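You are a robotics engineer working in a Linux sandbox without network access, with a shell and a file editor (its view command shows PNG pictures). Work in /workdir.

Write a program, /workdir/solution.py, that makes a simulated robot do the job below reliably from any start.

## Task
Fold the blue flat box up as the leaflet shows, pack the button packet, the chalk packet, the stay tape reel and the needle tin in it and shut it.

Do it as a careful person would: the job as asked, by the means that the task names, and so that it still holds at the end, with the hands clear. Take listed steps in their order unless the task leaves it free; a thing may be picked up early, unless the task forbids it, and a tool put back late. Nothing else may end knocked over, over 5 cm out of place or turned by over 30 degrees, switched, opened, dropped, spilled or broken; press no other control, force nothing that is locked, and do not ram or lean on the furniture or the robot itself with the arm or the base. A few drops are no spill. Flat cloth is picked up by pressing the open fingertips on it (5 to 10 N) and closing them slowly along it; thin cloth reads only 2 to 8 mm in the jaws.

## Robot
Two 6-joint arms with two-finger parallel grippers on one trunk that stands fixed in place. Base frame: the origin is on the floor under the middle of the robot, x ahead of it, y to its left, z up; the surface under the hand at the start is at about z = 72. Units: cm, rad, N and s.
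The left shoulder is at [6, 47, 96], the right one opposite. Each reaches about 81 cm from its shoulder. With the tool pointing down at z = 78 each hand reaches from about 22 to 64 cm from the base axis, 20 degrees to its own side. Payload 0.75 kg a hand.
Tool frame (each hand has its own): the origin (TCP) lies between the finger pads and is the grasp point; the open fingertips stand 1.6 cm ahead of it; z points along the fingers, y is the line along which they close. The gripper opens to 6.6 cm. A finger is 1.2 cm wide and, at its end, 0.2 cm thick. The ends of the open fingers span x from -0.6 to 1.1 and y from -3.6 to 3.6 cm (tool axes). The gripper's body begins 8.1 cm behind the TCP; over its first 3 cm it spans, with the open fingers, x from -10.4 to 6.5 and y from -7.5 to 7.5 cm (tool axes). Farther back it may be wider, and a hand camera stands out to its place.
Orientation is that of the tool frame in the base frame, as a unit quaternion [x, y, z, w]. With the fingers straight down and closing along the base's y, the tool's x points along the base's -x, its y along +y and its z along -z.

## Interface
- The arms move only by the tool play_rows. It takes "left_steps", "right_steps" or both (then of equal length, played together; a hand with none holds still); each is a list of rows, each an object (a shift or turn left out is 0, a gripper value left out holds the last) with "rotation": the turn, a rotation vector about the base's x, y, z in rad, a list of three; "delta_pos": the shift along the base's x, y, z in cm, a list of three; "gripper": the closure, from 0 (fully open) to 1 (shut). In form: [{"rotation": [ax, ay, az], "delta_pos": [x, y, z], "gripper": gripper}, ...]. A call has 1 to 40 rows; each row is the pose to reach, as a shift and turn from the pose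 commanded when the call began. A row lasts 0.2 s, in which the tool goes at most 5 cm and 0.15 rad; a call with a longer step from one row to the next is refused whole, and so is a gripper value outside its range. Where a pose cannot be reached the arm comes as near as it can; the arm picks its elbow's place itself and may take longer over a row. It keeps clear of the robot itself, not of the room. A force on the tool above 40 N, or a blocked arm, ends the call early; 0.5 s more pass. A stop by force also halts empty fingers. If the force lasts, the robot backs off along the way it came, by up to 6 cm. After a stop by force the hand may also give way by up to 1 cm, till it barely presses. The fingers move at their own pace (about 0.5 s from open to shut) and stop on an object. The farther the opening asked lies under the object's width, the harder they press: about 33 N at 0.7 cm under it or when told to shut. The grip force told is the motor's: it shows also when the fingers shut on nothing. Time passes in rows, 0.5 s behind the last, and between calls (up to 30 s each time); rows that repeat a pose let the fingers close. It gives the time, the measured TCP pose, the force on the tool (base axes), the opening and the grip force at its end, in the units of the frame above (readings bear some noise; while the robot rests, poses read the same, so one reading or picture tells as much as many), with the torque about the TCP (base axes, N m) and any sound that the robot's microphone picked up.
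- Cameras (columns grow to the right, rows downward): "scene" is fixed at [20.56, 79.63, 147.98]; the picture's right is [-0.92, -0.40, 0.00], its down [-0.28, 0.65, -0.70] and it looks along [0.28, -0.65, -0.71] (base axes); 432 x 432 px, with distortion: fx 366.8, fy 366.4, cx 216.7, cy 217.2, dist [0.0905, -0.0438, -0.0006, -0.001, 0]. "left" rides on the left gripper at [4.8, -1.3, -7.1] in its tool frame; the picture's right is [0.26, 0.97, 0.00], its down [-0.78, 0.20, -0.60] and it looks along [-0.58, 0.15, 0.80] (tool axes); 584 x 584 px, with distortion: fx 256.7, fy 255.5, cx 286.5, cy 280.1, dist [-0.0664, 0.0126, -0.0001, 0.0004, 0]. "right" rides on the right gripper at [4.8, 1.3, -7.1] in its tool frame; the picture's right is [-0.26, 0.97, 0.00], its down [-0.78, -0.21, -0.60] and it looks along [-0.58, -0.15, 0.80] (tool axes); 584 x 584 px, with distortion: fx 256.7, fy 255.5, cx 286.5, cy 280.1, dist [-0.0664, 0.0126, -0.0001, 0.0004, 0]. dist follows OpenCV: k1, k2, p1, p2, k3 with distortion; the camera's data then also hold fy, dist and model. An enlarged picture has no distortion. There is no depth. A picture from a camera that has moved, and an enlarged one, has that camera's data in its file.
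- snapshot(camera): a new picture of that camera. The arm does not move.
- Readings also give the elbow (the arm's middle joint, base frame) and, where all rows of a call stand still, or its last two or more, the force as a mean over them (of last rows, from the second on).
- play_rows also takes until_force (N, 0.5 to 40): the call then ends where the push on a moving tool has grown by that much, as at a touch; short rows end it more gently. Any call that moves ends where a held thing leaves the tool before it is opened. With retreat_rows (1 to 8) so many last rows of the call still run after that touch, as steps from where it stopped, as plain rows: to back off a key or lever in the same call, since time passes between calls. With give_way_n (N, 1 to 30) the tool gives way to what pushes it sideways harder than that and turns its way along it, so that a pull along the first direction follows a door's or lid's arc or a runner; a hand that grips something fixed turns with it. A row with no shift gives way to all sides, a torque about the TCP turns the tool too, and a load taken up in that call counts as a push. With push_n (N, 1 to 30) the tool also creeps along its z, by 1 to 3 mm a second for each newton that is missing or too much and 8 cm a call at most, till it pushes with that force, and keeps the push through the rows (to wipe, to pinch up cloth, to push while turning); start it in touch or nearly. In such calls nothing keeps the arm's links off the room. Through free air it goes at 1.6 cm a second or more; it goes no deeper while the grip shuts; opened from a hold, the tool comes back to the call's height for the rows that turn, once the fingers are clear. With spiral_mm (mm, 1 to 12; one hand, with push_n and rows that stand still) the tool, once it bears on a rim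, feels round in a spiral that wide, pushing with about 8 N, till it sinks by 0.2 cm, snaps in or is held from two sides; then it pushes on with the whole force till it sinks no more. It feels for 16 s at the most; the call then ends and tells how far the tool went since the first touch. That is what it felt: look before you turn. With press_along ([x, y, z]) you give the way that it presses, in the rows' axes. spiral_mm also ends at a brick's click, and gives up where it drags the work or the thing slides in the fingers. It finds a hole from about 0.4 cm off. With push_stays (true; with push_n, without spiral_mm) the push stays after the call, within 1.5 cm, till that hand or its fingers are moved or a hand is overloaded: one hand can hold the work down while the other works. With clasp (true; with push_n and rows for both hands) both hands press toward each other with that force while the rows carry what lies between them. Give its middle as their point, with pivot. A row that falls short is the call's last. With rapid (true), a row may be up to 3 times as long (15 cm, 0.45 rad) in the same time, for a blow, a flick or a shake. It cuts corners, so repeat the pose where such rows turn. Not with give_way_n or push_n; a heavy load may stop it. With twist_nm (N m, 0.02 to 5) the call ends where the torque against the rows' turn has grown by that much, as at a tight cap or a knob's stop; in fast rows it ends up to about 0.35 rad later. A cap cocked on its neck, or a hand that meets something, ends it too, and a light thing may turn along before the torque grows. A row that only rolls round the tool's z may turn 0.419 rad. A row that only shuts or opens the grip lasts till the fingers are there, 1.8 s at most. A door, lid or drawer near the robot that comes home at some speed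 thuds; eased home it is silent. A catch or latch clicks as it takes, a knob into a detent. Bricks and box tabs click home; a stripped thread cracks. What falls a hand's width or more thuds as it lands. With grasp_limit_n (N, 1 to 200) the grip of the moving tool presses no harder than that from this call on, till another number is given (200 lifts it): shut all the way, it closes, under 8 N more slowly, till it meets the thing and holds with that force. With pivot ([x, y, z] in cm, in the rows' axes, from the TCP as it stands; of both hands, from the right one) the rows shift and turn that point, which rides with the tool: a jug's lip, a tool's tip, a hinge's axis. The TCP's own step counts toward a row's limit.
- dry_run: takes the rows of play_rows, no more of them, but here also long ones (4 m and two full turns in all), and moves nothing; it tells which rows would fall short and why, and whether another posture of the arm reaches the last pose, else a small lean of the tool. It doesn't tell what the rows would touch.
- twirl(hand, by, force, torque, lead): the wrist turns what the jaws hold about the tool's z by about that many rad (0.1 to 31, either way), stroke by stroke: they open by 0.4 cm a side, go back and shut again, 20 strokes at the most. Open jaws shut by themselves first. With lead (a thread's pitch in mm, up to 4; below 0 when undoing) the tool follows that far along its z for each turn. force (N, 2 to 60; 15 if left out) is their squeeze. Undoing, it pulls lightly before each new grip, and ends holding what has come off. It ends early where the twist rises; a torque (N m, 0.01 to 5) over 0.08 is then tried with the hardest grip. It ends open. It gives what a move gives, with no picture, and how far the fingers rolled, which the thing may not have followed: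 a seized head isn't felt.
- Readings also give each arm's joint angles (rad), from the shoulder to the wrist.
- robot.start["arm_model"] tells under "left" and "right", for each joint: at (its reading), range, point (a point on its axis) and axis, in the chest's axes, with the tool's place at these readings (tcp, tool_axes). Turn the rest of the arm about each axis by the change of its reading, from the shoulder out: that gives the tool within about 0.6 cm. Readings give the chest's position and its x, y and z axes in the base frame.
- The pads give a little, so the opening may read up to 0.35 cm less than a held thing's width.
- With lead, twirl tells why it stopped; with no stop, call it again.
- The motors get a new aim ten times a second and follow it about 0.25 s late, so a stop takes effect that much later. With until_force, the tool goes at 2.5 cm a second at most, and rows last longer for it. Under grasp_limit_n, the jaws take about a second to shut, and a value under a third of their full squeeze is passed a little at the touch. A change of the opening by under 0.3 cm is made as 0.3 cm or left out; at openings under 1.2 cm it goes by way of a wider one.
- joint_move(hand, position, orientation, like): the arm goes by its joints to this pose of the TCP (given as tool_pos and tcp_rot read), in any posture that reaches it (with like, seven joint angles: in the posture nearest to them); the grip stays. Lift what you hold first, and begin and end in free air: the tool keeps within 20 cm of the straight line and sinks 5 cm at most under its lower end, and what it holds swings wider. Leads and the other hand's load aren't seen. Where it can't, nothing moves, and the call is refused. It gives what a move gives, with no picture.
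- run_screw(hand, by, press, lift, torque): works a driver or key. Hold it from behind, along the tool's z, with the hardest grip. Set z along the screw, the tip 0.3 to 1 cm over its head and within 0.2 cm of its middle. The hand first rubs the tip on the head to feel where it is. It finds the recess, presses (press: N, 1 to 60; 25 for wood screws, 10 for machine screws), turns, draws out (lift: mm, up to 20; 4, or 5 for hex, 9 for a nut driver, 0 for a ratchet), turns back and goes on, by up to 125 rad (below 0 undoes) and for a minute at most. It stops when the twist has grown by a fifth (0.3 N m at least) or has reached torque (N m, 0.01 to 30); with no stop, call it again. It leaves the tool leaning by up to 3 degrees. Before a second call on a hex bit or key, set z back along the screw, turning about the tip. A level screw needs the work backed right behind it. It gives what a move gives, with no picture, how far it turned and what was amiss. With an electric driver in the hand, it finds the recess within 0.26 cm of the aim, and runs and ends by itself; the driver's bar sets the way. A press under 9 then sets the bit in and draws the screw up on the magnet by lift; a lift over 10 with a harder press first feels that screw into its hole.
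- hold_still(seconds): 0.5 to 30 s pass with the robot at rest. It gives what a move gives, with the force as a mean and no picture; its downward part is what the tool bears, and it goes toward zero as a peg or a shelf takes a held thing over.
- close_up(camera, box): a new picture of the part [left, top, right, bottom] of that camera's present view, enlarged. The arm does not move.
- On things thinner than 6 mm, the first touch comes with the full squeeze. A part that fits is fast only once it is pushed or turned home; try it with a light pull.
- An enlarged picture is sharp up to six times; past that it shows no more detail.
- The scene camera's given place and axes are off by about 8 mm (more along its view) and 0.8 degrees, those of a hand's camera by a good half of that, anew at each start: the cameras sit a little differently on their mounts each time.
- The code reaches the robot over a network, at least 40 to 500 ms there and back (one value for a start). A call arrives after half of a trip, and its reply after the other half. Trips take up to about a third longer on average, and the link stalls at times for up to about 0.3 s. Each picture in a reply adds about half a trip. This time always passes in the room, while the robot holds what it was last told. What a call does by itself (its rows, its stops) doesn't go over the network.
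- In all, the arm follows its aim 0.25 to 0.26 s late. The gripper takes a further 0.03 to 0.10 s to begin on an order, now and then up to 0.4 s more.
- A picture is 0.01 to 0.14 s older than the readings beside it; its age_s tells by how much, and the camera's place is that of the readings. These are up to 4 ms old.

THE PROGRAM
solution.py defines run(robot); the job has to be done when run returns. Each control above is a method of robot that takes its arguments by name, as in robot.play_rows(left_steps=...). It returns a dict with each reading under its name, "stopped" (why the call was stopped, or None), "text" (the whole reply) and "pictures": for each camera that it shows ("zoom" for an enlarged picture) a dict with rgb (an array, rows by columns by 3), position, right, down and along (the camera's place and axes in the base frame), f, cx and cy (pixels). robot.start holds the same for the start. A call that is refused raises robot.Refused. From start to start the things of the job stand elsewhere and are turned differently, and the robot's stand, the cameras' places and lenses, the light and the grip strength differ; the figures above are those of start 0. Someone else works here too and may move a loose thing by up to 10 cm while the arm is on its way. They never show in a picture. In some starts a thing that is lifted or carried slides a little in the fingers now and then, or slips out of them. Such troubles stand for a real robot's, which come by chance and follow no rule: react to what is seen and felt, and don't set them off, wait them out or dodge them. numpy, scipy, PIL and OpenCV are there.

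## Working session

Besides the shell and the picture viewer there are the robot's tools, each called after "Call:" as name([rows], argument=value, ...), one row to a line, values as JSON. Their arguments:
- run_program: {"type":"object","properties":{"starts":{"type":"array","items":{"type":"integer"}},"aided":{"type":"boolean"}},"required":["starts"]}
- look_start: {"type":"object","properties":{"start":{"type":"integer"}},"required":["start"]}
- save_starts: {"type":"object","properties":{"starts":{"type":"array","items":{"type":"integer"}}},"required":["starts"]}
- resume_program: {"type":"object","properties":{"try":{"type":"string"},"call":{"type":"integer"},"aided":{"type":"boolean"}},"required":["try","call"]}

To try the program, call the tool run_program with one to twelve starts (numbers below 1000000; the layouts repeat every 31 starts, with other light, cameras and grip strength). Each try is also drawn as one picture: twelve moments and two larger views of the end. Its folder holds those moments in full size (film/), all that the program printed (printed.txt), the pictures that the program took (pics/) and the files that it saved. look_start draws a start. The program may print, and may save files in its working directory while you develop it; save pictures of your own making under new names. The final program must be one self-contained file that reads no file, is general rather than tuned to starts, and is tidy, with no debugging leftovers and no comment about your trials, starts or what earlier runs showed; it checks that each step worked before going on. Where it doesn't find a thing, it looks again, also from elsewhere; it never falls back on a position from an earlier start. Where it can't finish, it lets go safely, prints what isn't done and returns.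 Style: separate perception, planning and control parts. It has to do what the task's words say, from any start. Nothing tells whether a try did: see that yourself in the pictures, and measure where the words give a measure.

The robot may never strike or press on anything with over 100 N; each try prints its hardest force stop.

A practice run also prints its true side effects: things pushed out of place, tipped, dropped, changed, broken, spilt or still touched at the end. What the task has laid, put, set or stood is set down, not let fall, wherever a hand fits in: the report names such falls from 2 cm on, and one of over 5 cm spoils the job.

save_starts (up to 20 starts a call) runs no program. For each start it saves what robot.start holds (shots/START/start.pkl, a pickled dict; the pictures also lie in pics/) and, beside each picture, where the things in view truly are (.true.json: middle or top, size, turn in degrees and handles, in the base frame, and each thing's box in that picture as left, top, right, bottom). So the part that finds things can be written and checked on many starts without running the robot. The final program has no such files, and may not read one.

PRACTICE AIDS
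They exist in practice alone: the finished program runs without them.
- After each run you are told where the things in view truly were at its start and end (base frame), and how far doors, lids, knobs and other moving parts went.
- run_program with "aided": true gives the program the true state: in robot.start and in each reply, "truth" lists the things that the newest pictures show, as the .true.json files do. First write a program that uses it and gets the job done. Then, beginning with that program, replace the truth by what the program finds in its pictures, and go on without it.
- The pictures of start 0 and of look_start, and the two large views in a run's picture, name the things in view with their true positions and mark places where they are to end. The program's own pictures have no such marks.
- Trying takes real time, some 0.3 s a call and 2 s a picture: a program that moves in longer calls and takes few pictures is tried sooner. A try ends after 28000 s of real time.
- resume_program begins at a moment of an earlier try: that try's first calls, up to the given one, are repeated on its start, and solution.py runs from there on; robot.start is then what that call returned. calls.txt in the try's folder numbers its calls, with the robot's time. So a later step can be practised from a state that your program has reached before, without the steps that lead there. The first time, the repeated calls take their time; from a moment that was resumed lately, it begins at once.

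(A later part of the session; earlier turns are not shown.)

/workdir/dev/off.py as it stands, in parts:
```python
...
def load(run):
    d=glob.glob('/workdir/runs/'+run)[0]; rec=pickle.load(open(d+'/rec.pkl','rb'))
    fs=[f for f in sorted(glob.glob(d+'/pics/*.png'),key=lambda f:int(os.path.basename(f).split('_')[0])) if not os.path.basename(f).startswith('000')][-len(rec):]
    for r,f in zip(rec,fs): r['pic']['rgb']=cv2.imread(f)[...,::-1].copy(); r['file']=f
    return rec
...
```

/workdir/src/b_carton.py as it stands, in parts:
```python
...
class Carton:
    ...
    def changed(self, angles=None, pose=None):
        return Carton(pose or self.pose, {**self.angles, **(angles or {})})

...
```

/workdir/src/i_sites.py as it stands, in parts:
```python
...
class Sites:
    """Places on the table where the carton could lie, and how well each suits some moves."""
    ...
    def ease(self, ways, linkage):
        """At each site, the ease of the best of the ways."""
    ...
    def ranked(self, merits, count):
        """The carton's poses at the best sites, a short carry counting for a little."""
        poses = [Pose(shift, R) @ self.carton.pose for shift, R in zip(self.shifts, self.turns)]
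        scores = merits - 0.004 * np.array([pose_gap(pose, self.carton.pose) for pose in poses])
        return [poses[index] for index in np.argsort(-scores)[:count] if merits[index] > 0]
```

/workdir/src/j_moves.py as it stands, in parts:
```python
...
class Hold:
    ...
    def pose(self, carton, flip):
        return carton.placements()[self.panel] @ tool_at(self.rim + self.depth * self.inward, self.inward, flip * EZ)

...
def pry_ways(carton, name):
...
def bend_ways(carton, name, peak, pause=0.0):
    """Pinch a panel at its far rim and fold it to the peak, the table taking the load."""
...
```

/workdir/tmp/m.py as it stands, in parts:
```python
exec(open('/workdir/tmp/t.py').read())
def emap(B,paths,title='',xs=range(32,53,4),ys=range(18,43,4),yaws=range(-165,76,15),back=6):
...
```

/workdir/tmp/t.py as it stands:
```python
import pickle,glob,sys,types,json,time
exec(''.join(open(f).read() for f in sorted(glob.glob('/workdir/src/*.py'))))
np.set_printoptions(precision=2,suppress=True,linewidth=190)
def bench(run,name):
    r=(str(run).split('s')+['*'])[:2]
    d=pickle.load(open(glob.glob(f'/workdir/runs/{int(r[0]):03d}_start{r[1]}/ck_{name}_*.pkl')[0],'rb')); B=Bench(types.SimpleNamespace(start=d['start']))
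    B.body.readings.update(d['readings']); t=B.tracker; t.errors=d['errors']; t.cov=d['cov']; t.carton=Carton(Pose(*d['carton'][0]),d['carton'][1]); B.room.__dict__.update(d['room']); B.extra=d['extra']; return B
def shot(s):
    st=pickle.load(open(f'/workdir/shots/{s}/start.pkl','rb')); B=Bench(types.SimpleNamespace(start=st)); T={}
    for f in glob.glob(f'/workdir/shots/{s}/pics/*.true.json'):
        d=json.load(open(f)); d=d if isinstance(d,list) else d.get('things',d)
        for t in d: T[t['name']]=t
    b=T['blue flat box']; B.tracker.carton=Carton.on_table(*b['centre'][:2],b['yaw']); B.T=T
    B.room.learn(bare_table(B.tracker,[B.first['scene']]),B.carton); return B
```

```bash
cd /workdir; cat dev/common.py dev/over.py dev/x.py; ls runs
```

```text
def approach(B,arm,path,back=6.0):
    hover=path[0].shifted(-back*path[0].R[:,2]); top=hover.shifted(EZ*max(0,B.ceiling()-hover.p[2]))
    full=densified([top,top,hover,*path],2.0); q,ease=path_merit(arm.linkage,B.room,*stacked(full)); return hover,q,ease
def best(B,arm,paths,back=6.0):
    o=[approach(B,arm,p,back) for p in paths]; i=int(np.argmax([e-0.02*np.abs(q[0]-arm.joints).sum() for h,q,e in o])); log('  ease',[round(float(e),2) for h,q,e in o]) if o[i][2]<.5 else 0
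    if o[i][2]<-.1: raise Trouble('no path')
    B.travel(arm,o[i][1][0]); arm.hover=o[i][0]; return i
def dirs(t): return np.array([cosd(t),0,sind(t)]),np.array([-sind(t),0,cosd(t)])
def pry_pose(C,a,lean,w,flip,lift=0.0):
    e,up=dirs(lean)
    return C@tool_at(np.array([-a,0,.15+lift])+e*w/2,-up,flip*e)
def pry_plan(L,a,th0,lean0,lean1):
    def ws(th,lean):
        E=L*np.array([cosd(th),sind(th)])-[-a,.15]
        return E@[cosd(lean),sind(lean)]+.15*sind(th-lean),E@[-sind(lean),cosd(lean)]
    s0=ws(th0,lean0)[1]; out=[]
    for lean in np.linspace(lean0,lean1,int(abs(lean1-lean0)/3)+2):
        ths=np.arange(th0,min(lean+90,181),.25); th=ths[np.argmin([abs(ws(t,lean)[1]-s0) for t in ths])]; out.append((lean,th,ws(th,lean)[0]))
    return s0,out
def leave(B,arm,back=5):
    p=arm.pose.shifted(-back*arm.pose.R[:,2]); arm.glide(p,p.shifted(EZ*max(.5,B.ceiling()+1-p.p[2])))
def relook(B,moved,shift=1,yaw=4,spread=15,pose=None):
    B.tracker.expect(B.carton.changed(moved,pose),shift,yaw,{**{n:3 for n in FOLDS if B.carton.angles[n]>3},**{n:spread for n in moved}}); s=B.look(); est(B,f'look {s:.2f}')
def rest_of(peak): return float(np.interp(peak,[0,13,136,159,180],[0,0,70,90,108]))
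def pry(B,name,top=40,a=.6,push=25,N=(6,7,8,8,8),stage=8.2,along=0,inward=6.):
    arm=B.left; c=B.carton; C=c.crease(name,along); L=PANELS[name].length; th0=c.angles[name]; w=a+L*cosd(th0); l0=-np.degrees(.3/w); I=C.inverse(); ay=C.R[:,1]
    f=(1,-1)[best(B,arm,[[pry_pose(C,a,l,w,f) for l in(l0,top/2,top)] for f in(1,-1)])]
    above=pry_pose(C,a,l0+1.3,w+.45,f,.4); arm.glide(above,opening=w+.45,grasp_limit_n=200); arm.settle(above,.15,2)
    tip=lambda s:arm.pose([TIP_X,s*f*arm.opening/2,TIP_Z]); M=lambda:B.body.readings['left_wrist_torque']@ay; g=lambda:B.body.readings['left_grip_force']
    arm.play([above.shifted(-.65*EZ)]*2); want=push*EZ+inward*C.R[:,0]; arm.press(want,3.5); x0=I(tip(-1))[0]
    arm.play([arm.pose],arm.opening-1.8,grasp_limit_n=5)
    for k in range(5):
        if M()<.12: break
        arm.play([Pose.about(tip(-1),ay*np.radians(.8))@arm.loaded(.6*(arm.force-want))])
    tr=[f"PRY {ABBR[name]} {th0:.0f} in {x0:.2f}>{I(tip(-1))[[0,2]]} out {I(tip(1))[[0,2]]} k{k} M {M():.2f} F {(C.R.T@arm.force).round()} g{g():.0f}:"]
    p0=arm.pose; piv=tip(-1); w0=arm.opening; l=0; peak=th0; n=0
    while l<top:
        p0=arm.loaded(.6*(arm.force-want)); piv=tip(-1); l+=stage
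        arm.play([Pose.about(piv,-ay*np.radians(stage))@p0],w0-1.8,grasp_limit_n=N[min(n,len(N)-1)]); n+=1
        tr.append(f"{TRUTH[name]['now']:.0f}/g{g():.0f}/{arm.opening-w0:.2f}/{arm.force@C.R[:,0]:.0f},{arm.force[2]:.0f}/{I(tip(-1))[0]:.1f}")
        if arm.opening<w0-.8: break
        o=I(tip(1)); peak=np.degrees(np.arctan2(o[2]+.15+L*sind(th0)*0,o[0]))+th0
    log(' '.join(tr))
    arm.play([arm.loaded(EZ*arm.force[2]).shifted(.3*EZ)]*2); e=f*arm.pose.R[:,1]; p=arm.pose.shifted(.5*EZ+.5*e); arm.play([p,p],min(6.6,arm.opening+1.2),grasp_limit_n=200); leave(B,arm)
    relook(B,{name:max(th0,rest_of(peak))})
def tips(B,arm,C,f,tag,name):
    p=C.inverse()@arm.pose; w=arm.opening; z=p.R[:,2]
    log(f"#{B.body.robot._n-1} {tag} lean {np.degrees(np.arctan2(z[0],-z[2])):.1f} in {p([TIP_X,-f*w/2,TIP_Z])[[0,2]]} out {p([TIP_X,f*w/2,TIP_Z])[[0,2]]} F {(C.R.T@arm.force).round(0)} M {(C.R.T@B.body.readings['left_wrist_torque'])[1]:.2f} w {w} g {B.body.readings['left_grip_force']:.0f} | {truth_line()}")
SHOW=False
def morph(*cartons,step=6.):
    out=[cartons[0]]
    for a,b in zip(cartons,cartons[1:]):
        n=int(max([abs(a.angles[k]-b.angles[k]) for k in FOLDS]+[10*pose_gap(a.pose,b.pose)*.6])/step)+1
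        out+=[Carton(a.pose.toward(b.pose,t),{k:a.angles[k]+t*(b.angles[k]-a.angles[k]) for k in FOLDS}) for t in np.arange(1,n+1)/n]
    return out
class Hold:
    def __init__(s,name,edge,inward,depth,thick=0.): s.name,s.edge,s.inward,s.depth,s.thick=name,np.array([*edge,thick/2]),unit([*inward,0.]),depth,thick
    def pose(s,c,f): return c.placements()[s.name]@tool_at(s.edge+s.depth*s.inward,s.inward,f*EZ)
    def point(s,c): return c.placements()[s.name](s.edge)
def end_hold(name,depth,along=0):
    P=PANELS[name]; return Hold(name,(P.hinge+P.length*P.out+along*P.axis)[:2],-P.out[:2],depth)
def ear_hold(name,depth=2.,reach=3.4):
    P=PANELS[name]; sx=np.sign(P.hinge[0]); return Hold(name,(sx*13.7,P.hinge[1]+P.out[1]*reach),(-sx,0),depth)
def take(B,hold,states,w=2.0,only=None):
    arm=B.left; c=B.carton
    def entry(f):
        p=hold.pose(states[0],f); tilt=np.linalg.norm(rotvec_of(p.R@hold.pose(c,f).R.T)); extra=hold.depth*np.tan(tilt)
        return p.shifted(hold.point(c)-hold.point(states[0])+f*p.R[:,1]*extra/2),extra
    fs=[only] if only else(1,-1); f=fs[best(B,arm,[[entry(f)[0]]+[hold.pose(s,f) for s in states] for f in fs],back=hold.depth+3)]; e,extra=entry(f); w+=extra+hold.thick; hold.f=f
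    pre=e.shifted(-(hold.depth+.8)*e.R[:,2]); arm.glide(arm.hover,pre,opening=w,grasp_limit_n=200); arm.settle(pre,.15,2); arm.glide(e,step=1)
    p=hold.pose(states[0],f).shifted(.1*EZ)
    if extra>.2:
        up=p.shifted(f*p.R[:,1]*(w/2-.15)); arm.play([e.toward(up,k) for k in(.33,.66,1)]+[up.toward(p,k) for k in(.33,.66,1,1,1)],[w]*3+[w*.66,w*.33,0,0,0])
    else: arm.play([p]*3,0)
    B.lift=.1; log(f"TAKE {ABBR[hold.name]} f{f} w {arm.opening} F {arm.force.round()}")
def follow(B,hold,states,bear=5,stage=5,show=True):
    arm=B.left; R=B.carton.pose.R
    for idx in np.array_split(np.arange(1,len(states)),max(1,round((len(states)-1)/stage))):
        path=[hold.pose(states[i],hold.f).shifted(B.lift*EZ) for i in idx]
        ok=arm.play(path+path[-1:])
        if show: log(f"#{B.body.robot._n-1}  aim {fmt({k:v for k,v in states[idx[-1]].angles.items() if abs(v-states[0].angles[k])>.1})} lift {B.lift:.1f} F {(R.T@arm.force).round()} M {(R.T@B.body.readings['left_wrist_torque']).round(2)} w {arm.opening} | {truth_line()}")
        if not ok: return False
        if bear is not None: B.lift+=np.clip((arm.force[2]-bear)/30,-.3,.4)
    return True
def release(B,hold,w=2.2):
    arm=B.left; arm.play([arm.pose]*3,w+hold.thick); leave(B,arm,hold.depth+1.5)
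def dwell(B,t):
    while t>0: B.body.call('hold_still',seconds=min(t,30)); t-=30
def bend(B,hold,angles,first=None,last=None,bear=5,pk=False,look=True,wait=0):
    c=B.carton; s0=c.changed(first or {}); s1=s0.changed(angles); rest={k:max(c.angles[k],rest_of(v)*(1.17 if wait else 1)) for k,v in angles.items()}
    s2=c.changed({**rest,**(last or {})}); out=morph(s0,s1); take(B,hold,out); follow(B,hold,out,bear,show=SHOW)
    if pk: peek(B,hold.point(s1),30)
    if wait: show(B,'peak'); dwell(B,wait)
    follow(B,hold,morph(s1,s2),bear,stage=20,show=False); release(B,hold)
    if look: relook(B,{**{k:c.angles[k] for k in first or {}},**rest},1.5,8)
def carry(B,hold,x,y,yaw):
    c=B.carton; g=c.changed(pose=Carton.on_table(x,y,yaw).pose); st=morph(c,g); take(B,hold,st); B.lift=.3; follow(B,hold,st,None,40,False); release(B,hold); relook(B,{},1.5,8,pose=g.pose)
def fold_side(B,name):
    for k in range(5):
        if B.carton.angles[name]>14: break
        pry(B,name,32 if B.carton.angles[name]>5 else 40)
    if B.carton.angles[name]<40: bend(B,end_hold(name,1.7),{name:100},{name:45},{name:48})
    bend(B,end_hold(name,3.2),{name:141})
def startup(B):
    B.travel(B.right,B.right.linkage.solve(np.array([30,-42,102.]),axes_from(-EZ,EY))[0])
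    log(B.find_blank()); est(B,'found'); checkpoint(B,'found')
def pitched(c,wall,phi):
    H=c.crease(wall); return c.changed({wall:phi},Pose.about(H.p,H.R[:,1]*np.radians(phi))@c.pose)
def ease_of(B,hold,states): return max(approach(B,B.left,[hold.pose(s,f) for s in states])[2] for f in(1,-1))
def show(B,tag):
    arm=B.left; R=B.carton.pose.R; log(f"#{B.body.robot._n-1} {tag} F {(R.T@arm.force).round()} w {arm.opening} g{B.body.readings['left_grip_force']:.0f} | {truth_line()}")
def fold_over(B,hold,pinched,flat,first=None,pk=False):
    arm=B.left; c=B.carton; s0=c.changed(first or {}); s1=s0.changed(pinched); s2=s0.changed(flat); out=morph(s0,s1)
    take(B,hold,out); follow(B,hold,out,7,show=SHOW); f=hold.f; name=hold.name
    axis=s1.placements()[name].R@PANELS[name].axis; inward=np.cross(EZ,-axis); inward*=-1
    arm.press(12*EZ,3); show(B,'preload')
    p=arm.pose; tip=p([TIP_X,-f*arm.opening/2,TIP_Z]) ; side=f if (p.R[:,1]*f)[2]>0 else -f
    tip=p([TIP_X,side*arm.opening/2,TIP_Z]); elev=np.degrees(np.arcsin(-p.R[2,2])); poses=[]; ws=[]
    for b in np.linspace(0,82-elev,8)[1:]:
        w=.9+(hold.depth+.4)*sind(b); R=turn(-axis*np.radians(b))@p.R; poses.append(Pose(tip-R@[TIP_X,side*w/2,TIP_Z],R)); ws.append(w)
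    arm.play(poses+poses[-1:],ws+ws[-1:]); show(B,'turned')
    if pk: peek(B,tip,22)
    local=hold.edge+hold.depth*hold.inward; d=s2.placements()[name](local)-s1.placements()[name](local)
    arm.play([arm.pose.shifted(d*k) for k in(.5,1,1)]); show(B,'down'); arm.press(20*EZ,4); show(B,'pressed')
    p=arm.pose; arm.glide(p.shifted(2*EZ-1.2*unit([*d[:2],0])),p.shifted(5*EZ-2.5*unit([*d[:2],0]))); leave(B,arm,1)
    relook(B,{k:rest_of(v) for k,v in flat.items()},1.5,8)
def propped(c,psi,sigma):
    H=c.crease('front wall'); ay=H.R[:,1]; end=H([9.87,0,0]); hinge=end+9.87*(-cosd(sigma)*H.R[:,0]+sind(sigma)*EZ)
    return c.changed({'front wall':psi-sigma},Pose(hinge-H.p)@Pose.about(H.p,ay*np.radians(psi))@c.pose)
def tip_plan(c,side,back=45,depth=2.,peak=88):
    sx=np.sign(PANELS[side].hinge[0]); d=np.array([-sx*cosd(back),-sind(back)]); tip=np.array([sx*(13.85-depth),-5.9]); L=depth/cosd(back)
    a=c.angles['front wall']; key=np.array([(0,-a),(45+a,45),(peak-6,32),(peak,0)],float); K=np.vstack([np.linspace(p,q,n,endpoint=False) for p,q,n in zip(key,key[1:],(8,7,6))]+[key[-1:]])
    return Hold(side,tip-d*L,d,L),[c]+[propped(c,*k) for k in K[1:]]
def tip_up(B,pk=False):
    c=B.carton; arm=B.left; R=c.pose.R
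    hold,out=max([tip_plan(c,s+' side',b) for s in('left','right') for b in(35,45)],key=lambda p:ease_of(B,*p)); log(hold.inward)
    take(B,hold,out); follow(B,hold,out[:9],None,8); follow(B,hold,out[8:],None,3); arm.press(18*EZ,4); show(B,'pressed')
    if pk: peek(B,c.pose.p+8*EZ,55)
    arm.play([arm.loaded(EZ*arm.force[2])]); B.lift=.3
    follow(B,hold,[pitched(c,'front wall',a) for a in np.linspace(88,0,12)],None,20); release(B,hold); relook(B,{'front wall':42},1.5,8)
def cheat(B,*names): B.tracker.carton=B.carton.changed({n:TRUTH[n]['now'] for n in names or FOLDS if n in TRUTH and 'now' in TRUTH[n]}); est(B,'cheat')

def wall_hold(depth=2.5,along=0): return Hold('front wall',(along,-12.1),(0,1),depth,.7)
def fold_flap(B,name,along,peak,wait):
    for k in range(5):
        if B.carton.angles[name]>14: break
        pry(B,name,32 if B.carton.angles[name]>5 else 40,along=along)
    if B.carton.angles[name]<40: bend(B,end_hold(name,1.5,along),{name:100},{name:45},{name:48})
    if peak>100: bend(B,end_hold(name,2.7,along),{name:peak},wait=wait,bear=7)
def pitch(B,wait=25):
    c=B.carton; hold=wall_hold(3.2); out=[pitched(c,'back wall',a) for a in np.linspace(0,92,17)]
    take(B,hold,out); follow(B,hold,out,14,2); dwell(B,wait)
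    back=[pitched(c,'back wall',a) for a in np.linspace(92,0,14)]; B.lift=.3
    follow(B,hold,back,None,20); release(B,hold); relook(B,{'back wall':50},1.5,8)
def fork(H,f,finger,point,e,w):
    """finger +1: outer, -1: inner; point (x out, z up) in H; e: elevation, pointing outward"""
    n=np.array([sind(e),0,cosd(e)]); return H@tool_at(np.array([point[0],0,point[1]])-finger*n*w/2,[cosd(e),0,-sind(e)],-f*n)
def on_inner(theta,s):
    c2=np.interp(theta,[90,160,200,240],[0,20,45,88]); c3=np.array([-.7*sind(c2),4.7+.7*cosd(c2)])
    return c3+s*np.array([cosd(theta),sind(theta)])+.15*np.array([sind(theta),-cosd(theta)])
def over_plan(c,depth=1.6,low=163):
    hold=end_hold('inner wall',depth); W='front wall'; s0=c.changed({W:max(c.angles[W],55),'wall top':2,'inner wall':2}); s1=s0.changed({W:89,'wall top':7,'inner wall':7}); s2=s1.changed({'wall top':20,'inner wall':low-109})
    H=c.crease(W); s=4.47-depth; e0=180-low
    keys=[('open',1,on_inner(181,s),e0+3,1.6),('turn',1,on_inner(185,s),45,2.2),('turn',1,on_inner(187,s),70,2.3),('turn',1,on_inner(190,s),97,2.3),('close',1,on_inner(190,s),97,0),('swap',-1,on_inner(190,s+.2),72,0),('wide',-1,on_inner(190,s+.2),72,2.6),('wide',-1,on_inner(192,s+.2),76,5.4),
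          ('down',-1,on_inner(213,s+.2),85,4.4),('down',-1,on_inner(235,s+.2),90,2.9),('down',-1,on_inner(255,s+.2),90,1.8)]
    return hold,morph(s0,s1),morph(s1,s2),H,keys
def over_path(c,f,**k):
    hold,a,b,H,keys=over_plan(c,**k); return [hold.pose(s,f) for s in a+b]+[fork(H,f,*key[1:]) for key in keys]
def over(B,pk=()):
    arm=B.left; hold,a,b,H,keys=over_plan(B.carton); I=H.inverse()
    f=(1,-1)[best(B,arm,[over_path(B.carton,f) for f in(1,-1)],back=5)]
    take(B,hold,a+b,only=f); B.lift=0; follow(B,hold,a,None,8); arm.press(9*EZ,3); follow(B,hold,b,None,4); arm.press(14*EZ,3); show(B,'pre')
    if 'pre' in pk: peek(B,H([-6,0,4]),34)
    last=(1,on_inner(163,4.47-hold.depth),17,.3); log('d',H.R.T@(arm.pose.p-fork(H,f,*last).p))
    for i,(tag,*key) in enumerate(keys):
        n=int(max(abs(key[2]-last[2])/6,abs(key[3]-last[3])/.4,2))+1; ts=np.arange(1,n+1)/n; ws=last[3]+ts*(key[3]-last[3])
        rows=[fork(H,f,key[0],last[1]+t*(key[1]-last[1]),last[2]+t*(key[2]-last[2]),w) for t,w in zip(ts,ws)]
        arm.play(rows+rows[-1:]*2,[last[3]*(i>0),*ws,ws[-1]]); last=key; tip=I(arm.pose([TIP_X,-f*key[0]*arm.opening/2,TIP_Z]))
        log(f"#{B.body.robot._n-1} {tag} aim {key[1]} tip {tip[[0,2]]} F {(H.R.T@arm.force).round()} w {arm.opening} g{B.body.readings['left_grip_force']:.0f} | {truth_line()}")
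        if i in pk: peek(B,H([-2,0,4]),24)
    p=fork(H,f,1,(.15,1.6),90,.95); arm.play([p]*3,0); show(B,'squeeze')
    for e in(96,84): arm.play([Pose.about(H.p,H.R[:,1]*np.radians(90-e))@p]*2,0); show(B,f'rock {e}')
    arm.play([p]*3,2.5); show(B,'open'); leave(B,arm,5); relook(B,{'front wall':90,'wall top':90,'inner wall':90,**{n:90 for n in FOLDS if 'side' in n or 'front ear' in n}},1.5,8,4)
def experiment(B):
    cheat(B)
    carry(B,wall_hold(),50,30,75); checkpoint(B,'p5')
    fold_flap(B,'left lid wing',1.3,141,25); fold_flap(B,'right lid wing',-1.3,141,25); checkpoint(B,'wings')
    carry(B,wall_hold(),36,26,0); checkpoint(B,'p6')
    fold_flap(B,'lid flap',0,100,0); checkpoint(B,'flap')
    pitch(B); checkpoint(B,'back')
002_start0
003_start0
004_start0
005_start12
006_start1
007_start1
008_start1
009_start1
010_start1
011_start1
012_start17
012_start2
012_start9
013_start19
014_start19
015_start19
016_start19
017_start19
018_start19
019_start19
020_start19
021_start19
022_start19
023_start19
024_start19
025_start17
025_start2
025_start7
026_start7
027_start7
028_start7
029_start7
030_start7
031_start7
032_start19
033_start19
034_start19
035_start19
036_start19
037_start19
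038_start19
039_start19
040_start19
041_start19
042_start19
043_start19
044_start19
045_start19
046_start19
047_start19
048_start19
049_start19
```

View /workdir/tmp/leaf1.png

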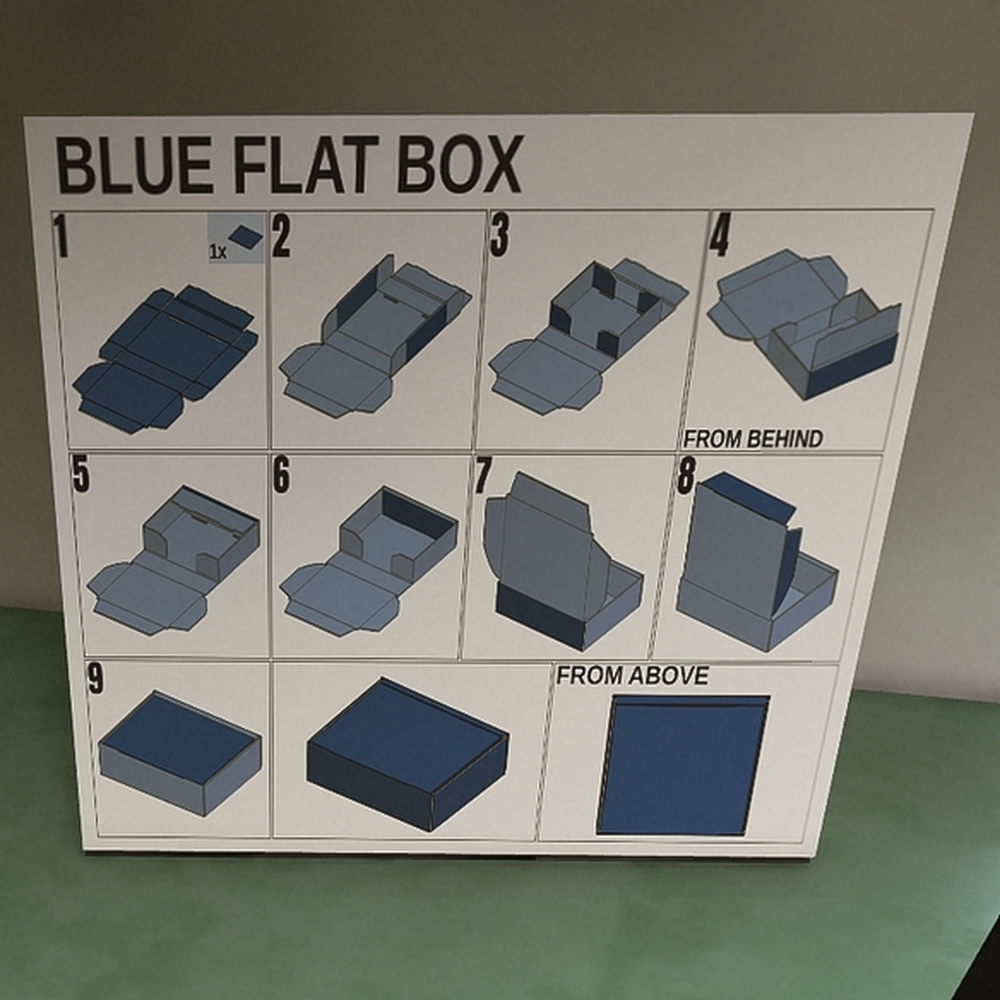

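View /workdir/start0/pics/000_scene.png

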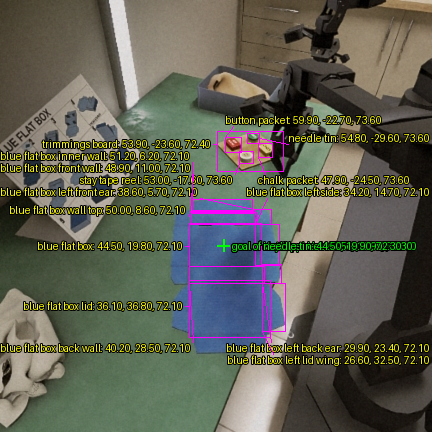

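```bash
cd /workdir; cat runs/049_start19/log.txt | cut -c1-260 | tail -50; ls runs/049_start19; nproc; free -g | head -2; cat shots/3/pics/000_scene.true.json | python3 -c "
import json,sys
d=json.load(sys.stdin)
d=d if isinstance(d,list) else d.get('things',d)
for t in d: print({k:v for k,v in t.items() if k not in('box',)})" | cut -c1-250
```

```text
#0 cheat E(37.6,29.3,-22.8) FW=89 WT=90 IW=89 LS=89 LFE=90 LBE=74 RS=89 RFE=90 RBE=71 | T(36.4,30.3,-23) FW=89 WT=90 IW=89 LS=89 LFE=90 LBE=74 RS=89 RBE=71
  ease [-0.01, 0.04]
TAKE FW f-1 w 0.86 F [ 1. -2.  3.]
#11 look 0.58 E(48.9,28.4,72.9) FW=87 WT=92 IW=88 LS=88 LFE=90 LBE=74 RS=90 RFE=90 RBE=71 | T(48.8,28.4,73) FW=89 WT=89 IW=90 LS=89 LBE=74 RS=89 RBE=71
checkpoint p5 376
PRY LLW 1 in -1.08>[-0.94  0.26] out [ 3.97 -0.03] k0 M -0.59 F [ 8.  0. 25.] g6: 1/g0/-1.84/1,27/-0.9
#26 look 0.79 E(49.0,28.6,72.4) FW=87 WT=93 IW=87 LS=90 LFE=89 LBE=74 LLW=3 RS=89 RFE=90 RBE=72 | T(48.8,28.6,72) FW=89 WT=89 IW=90 LS=89 LFE=90 LBE=74 RS=89 RBE=71
PRY LLW 3 in -0.53>[-0.76  0.27] out [ 3.43 -0.02] k2 M -0.50 F [ 5. -2. 21.] g5: 7/g4/-0.04/7,31/-0.7 16/g6/-0.08/6,25/-0.7 6/g0/-1.58/3,17/-0.7
#42 look 0.71 E(49.0,29.1,71.6) FW=87 WT=93 IW=86 LS=90 LFE=89 LBE=73 LLW=7 RS=89 RFE=90 RBE=71 | T(48.7,29.2,72) FW=89 WT=89 IW=90 LS=89 LBE=74 RS=89 RBE=71
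PRY LLW 7 in -0.86>[-0.87  0.27] out [ 3.6  -0.02] k1 M -0.51 F [ 6. -0. 20.] g4: 14/g4/-0.04/7,30/-0.9 23/g6/-0.10/6,25/-0.9 33/g6/-0.18/6,19/-0.9 42/g7/-0.30/6,24/-0.9
#60 look 0.84 E(48.9,29.3,70.2) FW=87 WT=96 IW=85 LS=90 LFE=90 LBE=73 LLW=18 RS=89 RFE=90 RBE=71 | T(48.8,29.3,70) FW=89 WT=89 IW=90 LS=89 LBE=74 RS=89 RBE=71
  ease [-0.14, -1.59]
Traceback (most recent call last):
  File "solution.py", line 1071, in run
    try: experiment(B)
         ~~~~~~~~~~^^^
  File "solution.py", line 1264, in experiment
    fold_flap(B,'left lid wing',1.3,141,25); fold_flap(B,'right lid wing',-1.3,141,25); checkpoint(B,'wings')
    ~~~~~~~~~^^^^^^^^^^^^^^^^^^^^^^^^^^^^^^
  File "solution.py", line 1223, in fold_flap
    if B.carton.angles[name]<40: bend(B,end_hold(name,1.5,along),{name:100},{name:45},{name:48})
                                 ~~~~^^^^^^^^^^^^^^^^^^^^^^^^^^^^^^^^^^^^^^^^^^^^^^^^^^^^^^^^^^^
  File "solution.py", line 1166, in bend
    s2=c.changed({**rest,**(last or {})}); out=morph(s0,s1); take(B,hold,out); follow(B,hold,out,bear,show=SHOW)
                                                             ~~~~^^^^^^^^^^^^
  File "solution.py", line 1144, in take
    fs=[only] if only else(1,-1); f=fs[best(B,arm,[[entry(f)[0]]+[hold.pose(s,f) for s in states] for f in fs],back=hold.depth+3)]; e,extra=entry(f); w+=extra+hold.thick; hold.f=f
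                                       ~~~~^^^^^^^^^^^^^^^^^^^^^^^^^^^^^^^^^^^^^^^^^^^^^^^^^^^^^^^^^^^^^^^^^^^^^^^^^^^^^^^^^^^^^^
  File "solution.py", line 1081, in best
    if o[i][2]<-.1: raise Trouble('no path')
                    ^^^^^^^^^^^^^^^^^^^^^^^^
<run_path>.Trouble: no path

end #60 clock 720.2 real 137
calls.pkl
calls.txt
ck_p5_376.pkl
film
film.png
log.txt
pics
printed.txt
solution.py
2
               total        used        free      shared  buff/cache   available
Mem:               3           0           3           0           0           3
{'name': 'blue flat box', 'centre': [40.1, 34.4, 72.1], 'size': [18.3, 14.8, 0.3], 'yaw': 31.0, 'tilt': 0, 'foot_top_z': [72.0, 72.3]}
{'name': 'button packet', 'centre': [39.2, -2.7, 73.6], 'size': [5.2, 3.8, 1.7], 'yaw': -127.0, 'tilt': 0, 'foot_top_z': [72.8, 74.5]}
{'name': 'blue flat box inside', 'top': [40.0, 34.6, 72.3], 'size': [15.6, 11.1], 'yaw': 31.0}
{'name': 'chalk packet', 'centre': [40.8, -14.7, 73.6], 'size': [4.8, 4.2, 1.7], 'yaw': -127.0, 'tilt': 0, 'foot_top_z': [72.8, 74.5]}
{'name': 'stay tape reel', 'centre': [34.0, -9.5, 73.6], 'size': [4.4, 4.4, 1.7], 'yaw': -127.0, 'tilt': 0, 'foot_top_z': [72.8, 74.5]}
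{'name': 'needle tin', 'centre': [46.0, -7.9, 73.6], 'size': [4.1, 4.1, 1.7], 'yaw': -127.0, 'tilt': 0, 'foot_top_z': [72.8, 74.5]}
{'name': 'trimmings board', 'centre': [40.0, -8.7, 72.4], 'size': [17.0, 17.0, 0.8], 'yaw': -127.0, 'tilt': 0, 'foot_top_z': [72.0, 72.8]}
{'name': 'blue flat box left front ear', 'centre': [35.5, 19.9, 72.1], 'handles': [[37.5, 18.5, 72.1]], 'moves': 'turns', 'axis': [-0.85, -0.52, 0.0], 'pivot': [33.9, 22.4, 72.1], 'now': -0.0, 'shut_open': [90.0, 0.0]}
{'name': 'blue flat box left side', 'centre': [30.3, 28.4, 72.1], 'moves': 'turns', 'axis': [-0.52, 0.85, 0.0], 'pivot': [32.3, 29.7, 72.1], 'now': 0.0, 'shut_open': [90.0, 0.0]}
{'name': 'blue flat box front wall', 'centre': [45.2, 26.1, 72.1], 'moves': 'turns', 'axis': [-0.85, -0.52, 0.0], 'pivot': [43.9, 28.1, 72.1], 'now': -0.0, 'shut_open': [90.0, 0.0]}
{'name': 'blue flat box wall top', 'centre': [46.6, 23.8, 72.1], 'moves': 'turns', 'axis': [-0.85, -0.52, 0.0], 'pivot': [46.4, 24.1, 72.1], 'now': -0.0, 'shut_open': [90.0, 0.0]}
{'name': 'blue flat box inner wall', 'centre': [48.0, 21.6, 72.1], 'handles': [[48.8, 20.3, 72.1]], 'moves': 'turns', 'axis': [-0.85, -0.52, 0.0], 'pivot': [46.8, 23.5, 72.1], 'now': 0.0, 'shut_open': [90.0, 0.0]}
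{'name': 'blue flat box left back ear', 'centre': [25.2, 36.7, 72.1], 'handles': [[25.0, 38.9, 72.1]], 'moves': 'turns', 'axis': [0.85, 0.52, 0.0], 'pivot': [26.5, 34.4, 72.1], 'now': 0.0, 'shut_open': [90.0, 0.0]}
{'name': 'blue flat box back wall', 'centre': [35.0, 42.8, 72.1], 'moves': 'turns', 'axis': [0.85, 0.52, 0.0], 'pivot': [36.2, 40.8, 72.1], 'now': -0.0, 'shut_open': [90.0, 0.0]}
{'name': 'blue flat box right front ear', 'centre': [55.1, 31.9, 72.1], 'handles': [[55.9, 29.8, 72.1]], 'moves': 'turns', 'axis': [-0.85, -0.52, 0.0], 'pivot': [53.6, 34.5, 72.1], 'now': -0.0, 'shut_open': [90.0, 0.0]}
{'name': 'blue flat box right side', 'centre': [49.9, 40.5, 72.1], 'moves': 'turns', 'axis': [0.52, -0.85, 0.0], 'pivot': [47.9, 39.2, 72.1], 'now': 0.0, 'shut_open': [90.0, 0.0]}
```

```bash
cd /workdir; sed -n '/^def experiment/,/^CK=/p' runs/048_start19/solution.py | grep -v '^CK=' | cut -c1-260; cat runs/048_start19/log.txt | cut -c1-220; echo; cat runs/046_start19/log.txt | cut -c1-220; grep -h TAKE runs/04[0-5]*/log.txt | head
```

```text
def experiment(B):
    arm=B.left; H=B.carton.crease('front wall'); I=H.inverse()
    P=lambda f:H@tool_at(np.array([-.6,0,5.3]),-EZ,f*EY)
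    f=(1,-1)[best(B,arm,[[P(f)] for f in(1,-1)],back=4)]
    arm.glide(P(f).shifted(.4*EZ),opening=1.5); arm.settle(P(f).shifted(.3*EZ),.15,2); show(B,'above')
    for F in(10,20,28,35):
        arm.press(F*EZ,2.5); show(B,f'press {F} {I(arm.pose([TIP_X,0,TIP_Z]))}')
    peek(B,H([-2,0,2]),24)
    for k in range(3): dwell(B,10); show(B,'dwell')
    leave(B,arm,3); show(B,'left'); dwell(B,10); show(B,'later'); checkpoint(B,'locked')
    B.tracker.expect(B.carton,.1,.5,{}); 
    mount=B.tracker.mount('left'); tgt=H([-.8,5,0.3]); 
    poses,qs=reachable_views(arm.linkage,B.room,view_poses(mount,tgt,18,(45,)),TABLE_Z+7)
    i=np.argmin([(p@mount).p@H.R[:,0] for p in poses]); B.travel(arm,qs[i]); pic=arm.snapshot(); uv=pic.project(tgt,B.tracker.camera(pic)[0])
    save(B.body.call('close_up',camera='left',box=[int(v) for v in(*(uv-70),*(uv+70))])['pictures']['zoom']['rgb'],'slot')


#4 above F [1. 0. 1.] w 1.54 g0 | T(37.4,29.4,-23) FW=90 WT=76 IW=102 LS=89 LFE=90 LBE=74 RS=89 RBE=71
   ! 8 play_rows  ['heard: click, click']
#9 press 10 [-0.44  0.05  5.08] F [-1. -0.  9.] w 1.52 g0 | T(37.4,29.4,-23) FW=90 WT=81 IW=98 LS=89 LFE=90 LBE=74 RS=89 RBE=71
#13 press 20 [-0.47  0.05  5.02] F [-1.  1. 19.] w 1.52 g0 | T(37.4,29.4,-23) FW=90 WT=87 IW=92 LS=89 LFE=90 LBE=74 RS=89 RBE=71
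#14 press 28 [-0.51  0.05  4.98] F [ 1. -1. 26.] w 1.52 g0 | T(37.4,29.4,-23) FW=90 WT=90 IW=89 LS=89 LFE=90 LBE=74 RS=89 RBE=71
#16 press 35 [-0.52  0.06  4.98] F [-1. -0. 36.] w 1.52 g0 | T(37.4,29.4,-23) FW=90 WT=90 IW=89 LS=89 LFE=90 LBE=74 RS=89 RBE=71
#18 dwell F [-1.  1. 36.] w 1.52 g0 | T(37.4,29.4,-23) FW=90 WT=90 IW=89 LS=89 LFE=90 LBE=74 RS=89 RBE=71
#19 dwell F [-1.  0. 37.] w 1.56 g1 | T(37.4,29.4,-23) FW=90 WT=90 IW=89 LS=89 LFE=90 LBE=74 RS=89 RBE=71
#20 dwell F [-1.  0. 37.] w 1.56 g1 | T(37.4,29.4,-23) FW=90 WT=90 IW=89 LS=89 LFE=90 LBE=74 RS=89 RBE=71
#21 left F [ 4. -1. -4.] w 1.54 g0 | T(36.4,30.3,-23) FW=89 WT=90 IW=89 LS=89 LFE=90 LBE=74 RS=89 RBE=71
#22 later F [ 3. -1. -3.] w 1.54 g0 | T(36.4,30.3,-23) FW=89 WT=90 IW=89 LS=89 LFE=90 LBE=74 RS=89 RBE=71
checkpoint locked 364
end #26 clock 636.0 real 96

#0 cheat E(37.8,29.3,-22.6) FW=43 WT=18 LS=82 LFE=78 LBE=74 RS=80 RFE=77 RBE=71 | T(37.7,29.4,-22) FW=43 WT=18 LS=82 LFE=78 LBE=74 RFE=77 RBE=71
TAKE IW f1 w 0.2 F [ 2. -4.  2.]
#8  aim FW=89 WT=7 IW=7 lift 0.0 F [ 3. -1.  1.] M [ 0.06  0.15 -0.01] w 0.2 | T(38.3,31.8,-23) FW=51 WT=42 IW=10 LS=78 LFE=78 LBE=74 RS=75 RFE=76 RBE=71
#12  aim WT=14 IW=30 lift 0.0 F [-1.  2.  4.] M [ 0.16 -0.11  0.02] w 0.2 | T(38.2,31.9,-23) FW=49 WT=69 IW=12 LS=78 LFE=77 LBE=74 RS=75 RFE=75 RBE=71
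#13  aim WT=20 IW=54 lift 0.0 F [-3.  1.  8.] M [0.08 0.07 0.01] w 0.2 | T(37.3,29.8,-22) FW=68 WT=78 IW=13 LS=78 LFE=96 LBE=74 RS=76 RFE=99 RBE=71
#15 pre F [-1. -0. 11.] w 0.22 g23 | T(37.1,29.8,-23) FW=70 WT=85 IW=12 LS=82 LFE=99 LBE=74 RS=82 RFE=101 RBE=71
d [-0.03 -0.22 -0.47]
#17 open aim [-3.25  5.39] tip [-3.11  5.03] F [-1. -1.  8.] w 1.72 g3 | T(36.9,29.8,-23) FW=70 WT=96 IW=11 LS=90 LFE=91 LBE=74 RS=90 RFE=88 RBE=71
#18 turn aim [-3.28  5.17] tip [-3.14  4.93] F [-1.  1.  7.] w 2.22 g3 | T(37.1,29.7,-23) FW=71 WT=94 IW=14 LS=90 LFE=91 LBE=74 RS=90 RFE=89 RBE=71
#19 turn aim [-3.29  5.06] tip [-3.22  4.93] F [-1.  1.  7.] w 2.16 g2 | T(37.2,29.7,-23) FW=71 WT=94 IW=14 LS=90 LFE=91 LBE=74 RS=90 RFE=89 RBE=71
#20 turn aim [-3.29  4.9 ] tip [-3.59  5.01] F [-1. -3.  6.] w 2.4 g0 | T(37.3,29.9,-22) FW=72 WT=96 IW=11 LS=90 LFE=91 LBE=74 RS=90 RFE=89 RBE=71
#22 close aim [-3.29  4.9 ] tip [-3.91  4.93] F [-4. -5.  9.] w 0.0 g18 | T(37.6,30.2,-22) FW=73 WT=94 IW=13 LS=90 LFE=91 LBE=74 RS=90 RFE=89 RBE=71
#23 swap aim [-3.49  4.86] tip [-3.03  4.98] F [-0. -1.  5.] w 0.0 g19 | T(37.6,29.2,-23) FW=73 WT=94 IW=12 LS=90 LFE=90 LBE=74 RS=90 RFE=89 RBE=71
#24 wide aim [-3.49  4.86] tip [-3.52  4.77] F [-1.  0. 10.] w 2.58 g0 | T(37.4,29.8,-24) FW=74 WT=89 IW=20 LS=90 LFE=91 LBE=74 RS=90 RFE=89 RBE=71
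#25 wide aim [-3.48  4.74] tip [-3.8   4.75] F [-2. -1.  7.] w 5.4 g0 | T(37.4,30.1,-23) FW=74 WT=88 IW=23 LS=90 LFE=90 LBE=74 RS=90 RFE=89 RBE=71
#27 down aim [-3.26  3.51] tip [-3.24  3.7 ] F [-3. -4. 14.] w 4.42 g0 | T(37.3,29.7,-23) FW=79 WT=55 IW=72 LS=90 LFE=90 LBE=74 RS=90 RFE=89 RBE=71
#28 down aim [-2.58  2.36] tip [-2.31  1.92] F [-0. -2.  4.] w 2.88 g2 | T(36.9,29.2,-24) FW=88 WT=84 IW=65 LS=89 LFE=89 LBE=74 RS=89 RFE=89 RBE=71
#30 down aim [-1.64  1.8 ] tip [-1.7   1.84] F [-3. -5.  5.] w 1.96 g6 | T(37.1,29.4,-23) FW=89 WT=90 IW=71 LS=89 LFE=90 LBE=74 RS=89 RFE=90 RBE=71
#31 squeeze F [-7.  3. 14.] w 1.84 g23 | T(37.2,29.3,-23) FW=89 WT=88 IW=74 LS=89 LFE=90 LBE=74 RS=89 RFE=90 RBE=71
#32 rock 96 F [-1.  3. 15.] w 1.96 g24 | T(37.5,28.6,-23) FW=90 WT=85 IW=78 LS=89 LFE=90 LBE=74 RS=89 RFE=90 RBE=71
#33 rock 84 F [0. 0. 9.] w 1.12 g20 | T(37.4,28.8,-23) FW=90 WT=70 IW=105 LS=88 LFE=90 LBE=74 RS=89 RFE=90 RBE=71
#34 open F [ 3. -2. -2.] w 2.52 g0 | T(37.4,28.8,-23) FW=89 WT=70 IW=105 LS=88 LFE=90 LBE=74 RS=89 RFE=90 RBE=71
#37 look 0.90 E(37.6,28.7,-22.9) FW=88 WT=89 IW=88 LS=89 LFE=90 LBE=74 RS=89 RFE=90 RBE=71 | T(37.4,28.8,-23) FW=89 WT=70 IW=104 LS=88 LFE=90 LBE=74 RS=89 RFE=90 RBE=71
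checkpoint locked 319
end #38 clock 549.8 real 101
TAKE RS f1 w 0.2 F [-2. -0.  7.]
TAKE RS f1 w 0.2 F [ 3. -0. -4.]
TAKE RS f1 w 0.2 F [ 6. -5.  8.]
TAKE IW f1 w 0.2 F [-0.  2.  1.]
TAKE IW f1 w 0.2 F [-2.  5.  1.]
TAKE LS f-1 w 0.2 F [-1.  0.  4.]
TAKE RS f1 w 0.2 F [ 2. -4.  6.]
TAKE LS f-1 w 0.2 F [ 2. -0.  2.]
TAKE LS f-1 w 0.2 F [0. 1. 4.]
TAKE RS f1 w 0.2 F [-2. -2. 13.]
```

```bash
cd /workdir; cat > tmp/v.py <<'E'
exec(open('/workdir/tmp/t.py').read())
for s in range(20):
    B=shot(s); c=B.carton; B.room.heights[:]=np.minimum(B.room.heights,3); o=[]; t0=time.time()
    g=np.array([(c.pose.p[0]+x,c.pose.p[1]+y,c.pose.yaw) for x in range(-20,21,2) for y in range(-20,31,2)])
    S=Sites(c,B.room,g)
    for n in('left side','right side'):
        c2=c.changed({n:22})
        e=np.minimum(S.ease(pry_ways(c,n),B.left.linkage),S.ease(bend_ways(c2,n,95),B.left.linkage))
        r=S.ranked(np.minimum(e,.5),1)
        o.append(f"{e.max(initial=-1):5.2f} {r[0].p[:2]-c.pose.p[:2] if r else None}")
    print(s,c.pose.p[:2],round(c.pose.yaw),'edge',B.room.edge,'far',B.room.far,len(S.shifts),o,round(time.time()-t0,1))
E
python3 tmp/v.py
```

```text
0 [44.5 19.8] 26 edge 29.0 far 60.5 40 [' 0.71 [4. 8.]', '-1.00 None'] 0.1
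1 [29.  11.5] -90 edge 16.700000000000003 far 69.0 0 ['-1.00 None', '-1.00 None'] 0.1
2 [41.7 26.8] -20 edge 20.0 far 68.5 28 ['-0.18 None', '-0.90 None'] 0.1
3 [40.1 34.4] 31 edge 21.0 far 64.0 3 ['-0.08 None', '-1.00 None'] 0.1
4 [34.9 21. ] 29 edge 17.5 far 67.5 4 [' 0.27 [12.  6.]', '-0.91 None'] 0.1
5 [42.1 18.7] -25 edge 24.5 far 63.0 24 ['-1.00 None', '-1.00 None'] 0.1
6 [49.8 35.4] 25 edge 26.5 far 75.0 6 ['-0.17 None', '-1.00 None'] 0.1
7 [35.7 26.9] -66 edge 19.5 far 61.0 0 ['-1.00 None', '-1.00 None'] 0.1
8 [31.6 27.9] -14 edge 17.5 far 64.5 20 ['-0.73 None', '-0.82 None'] 0.1
9 [50.  28.4] 4 edge 24.0 far 61.0 52 [' 0.33 [0. 4.]', '-0.98 None'] 0.1
10 [35.7 34.3] -107 edge 19.5 far 55.5 0 ['-1.00 None', '-1.00 None'] 0.1
11 [39.1 25.9] 14 edge 17.5 far 55.5 3 ['-1.00 None', '-1.00 None'] 0.1
12 [27.1 32.9] -71 edge 18.5 far 68.5 0 ['-1.00 None', '-1.00 None'] 0.1
13 [32.7 22.6] -115 edge 19.5 far 66.0 0 ['-1.00 None', '-1.00 None'] 0.1
14 [28.9 27. ] -19 edge 17.0 far 55.5 0 ['-1.00 None', '-1.00 None'] 0.1
15 [39.3 12.4] -16 edge 18.5 far 72.0 67 [' 0.19 [10.  4.]', '-1.00 None'] 0.1
16 [37.5 11.4] -20 edge 19.0 far 69.5 78 [' 0.15 [10.  2.]', '-1.00 None'] 0.1
17 [41.4 20.6] -23 edge 22.0 far 64.5 1 ['-0.95 None', '-1.00 None'] 0.1
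18 [51.3 21.5] 12 edge 26.5 far 67.5 0 ['-1.00 None', '-1.00 None'] 0.1
19 [36.4 19.9] -59 edge 19.5 far 63.0 0 ['-1.00 None', '-1.00 None'] 0.1
```

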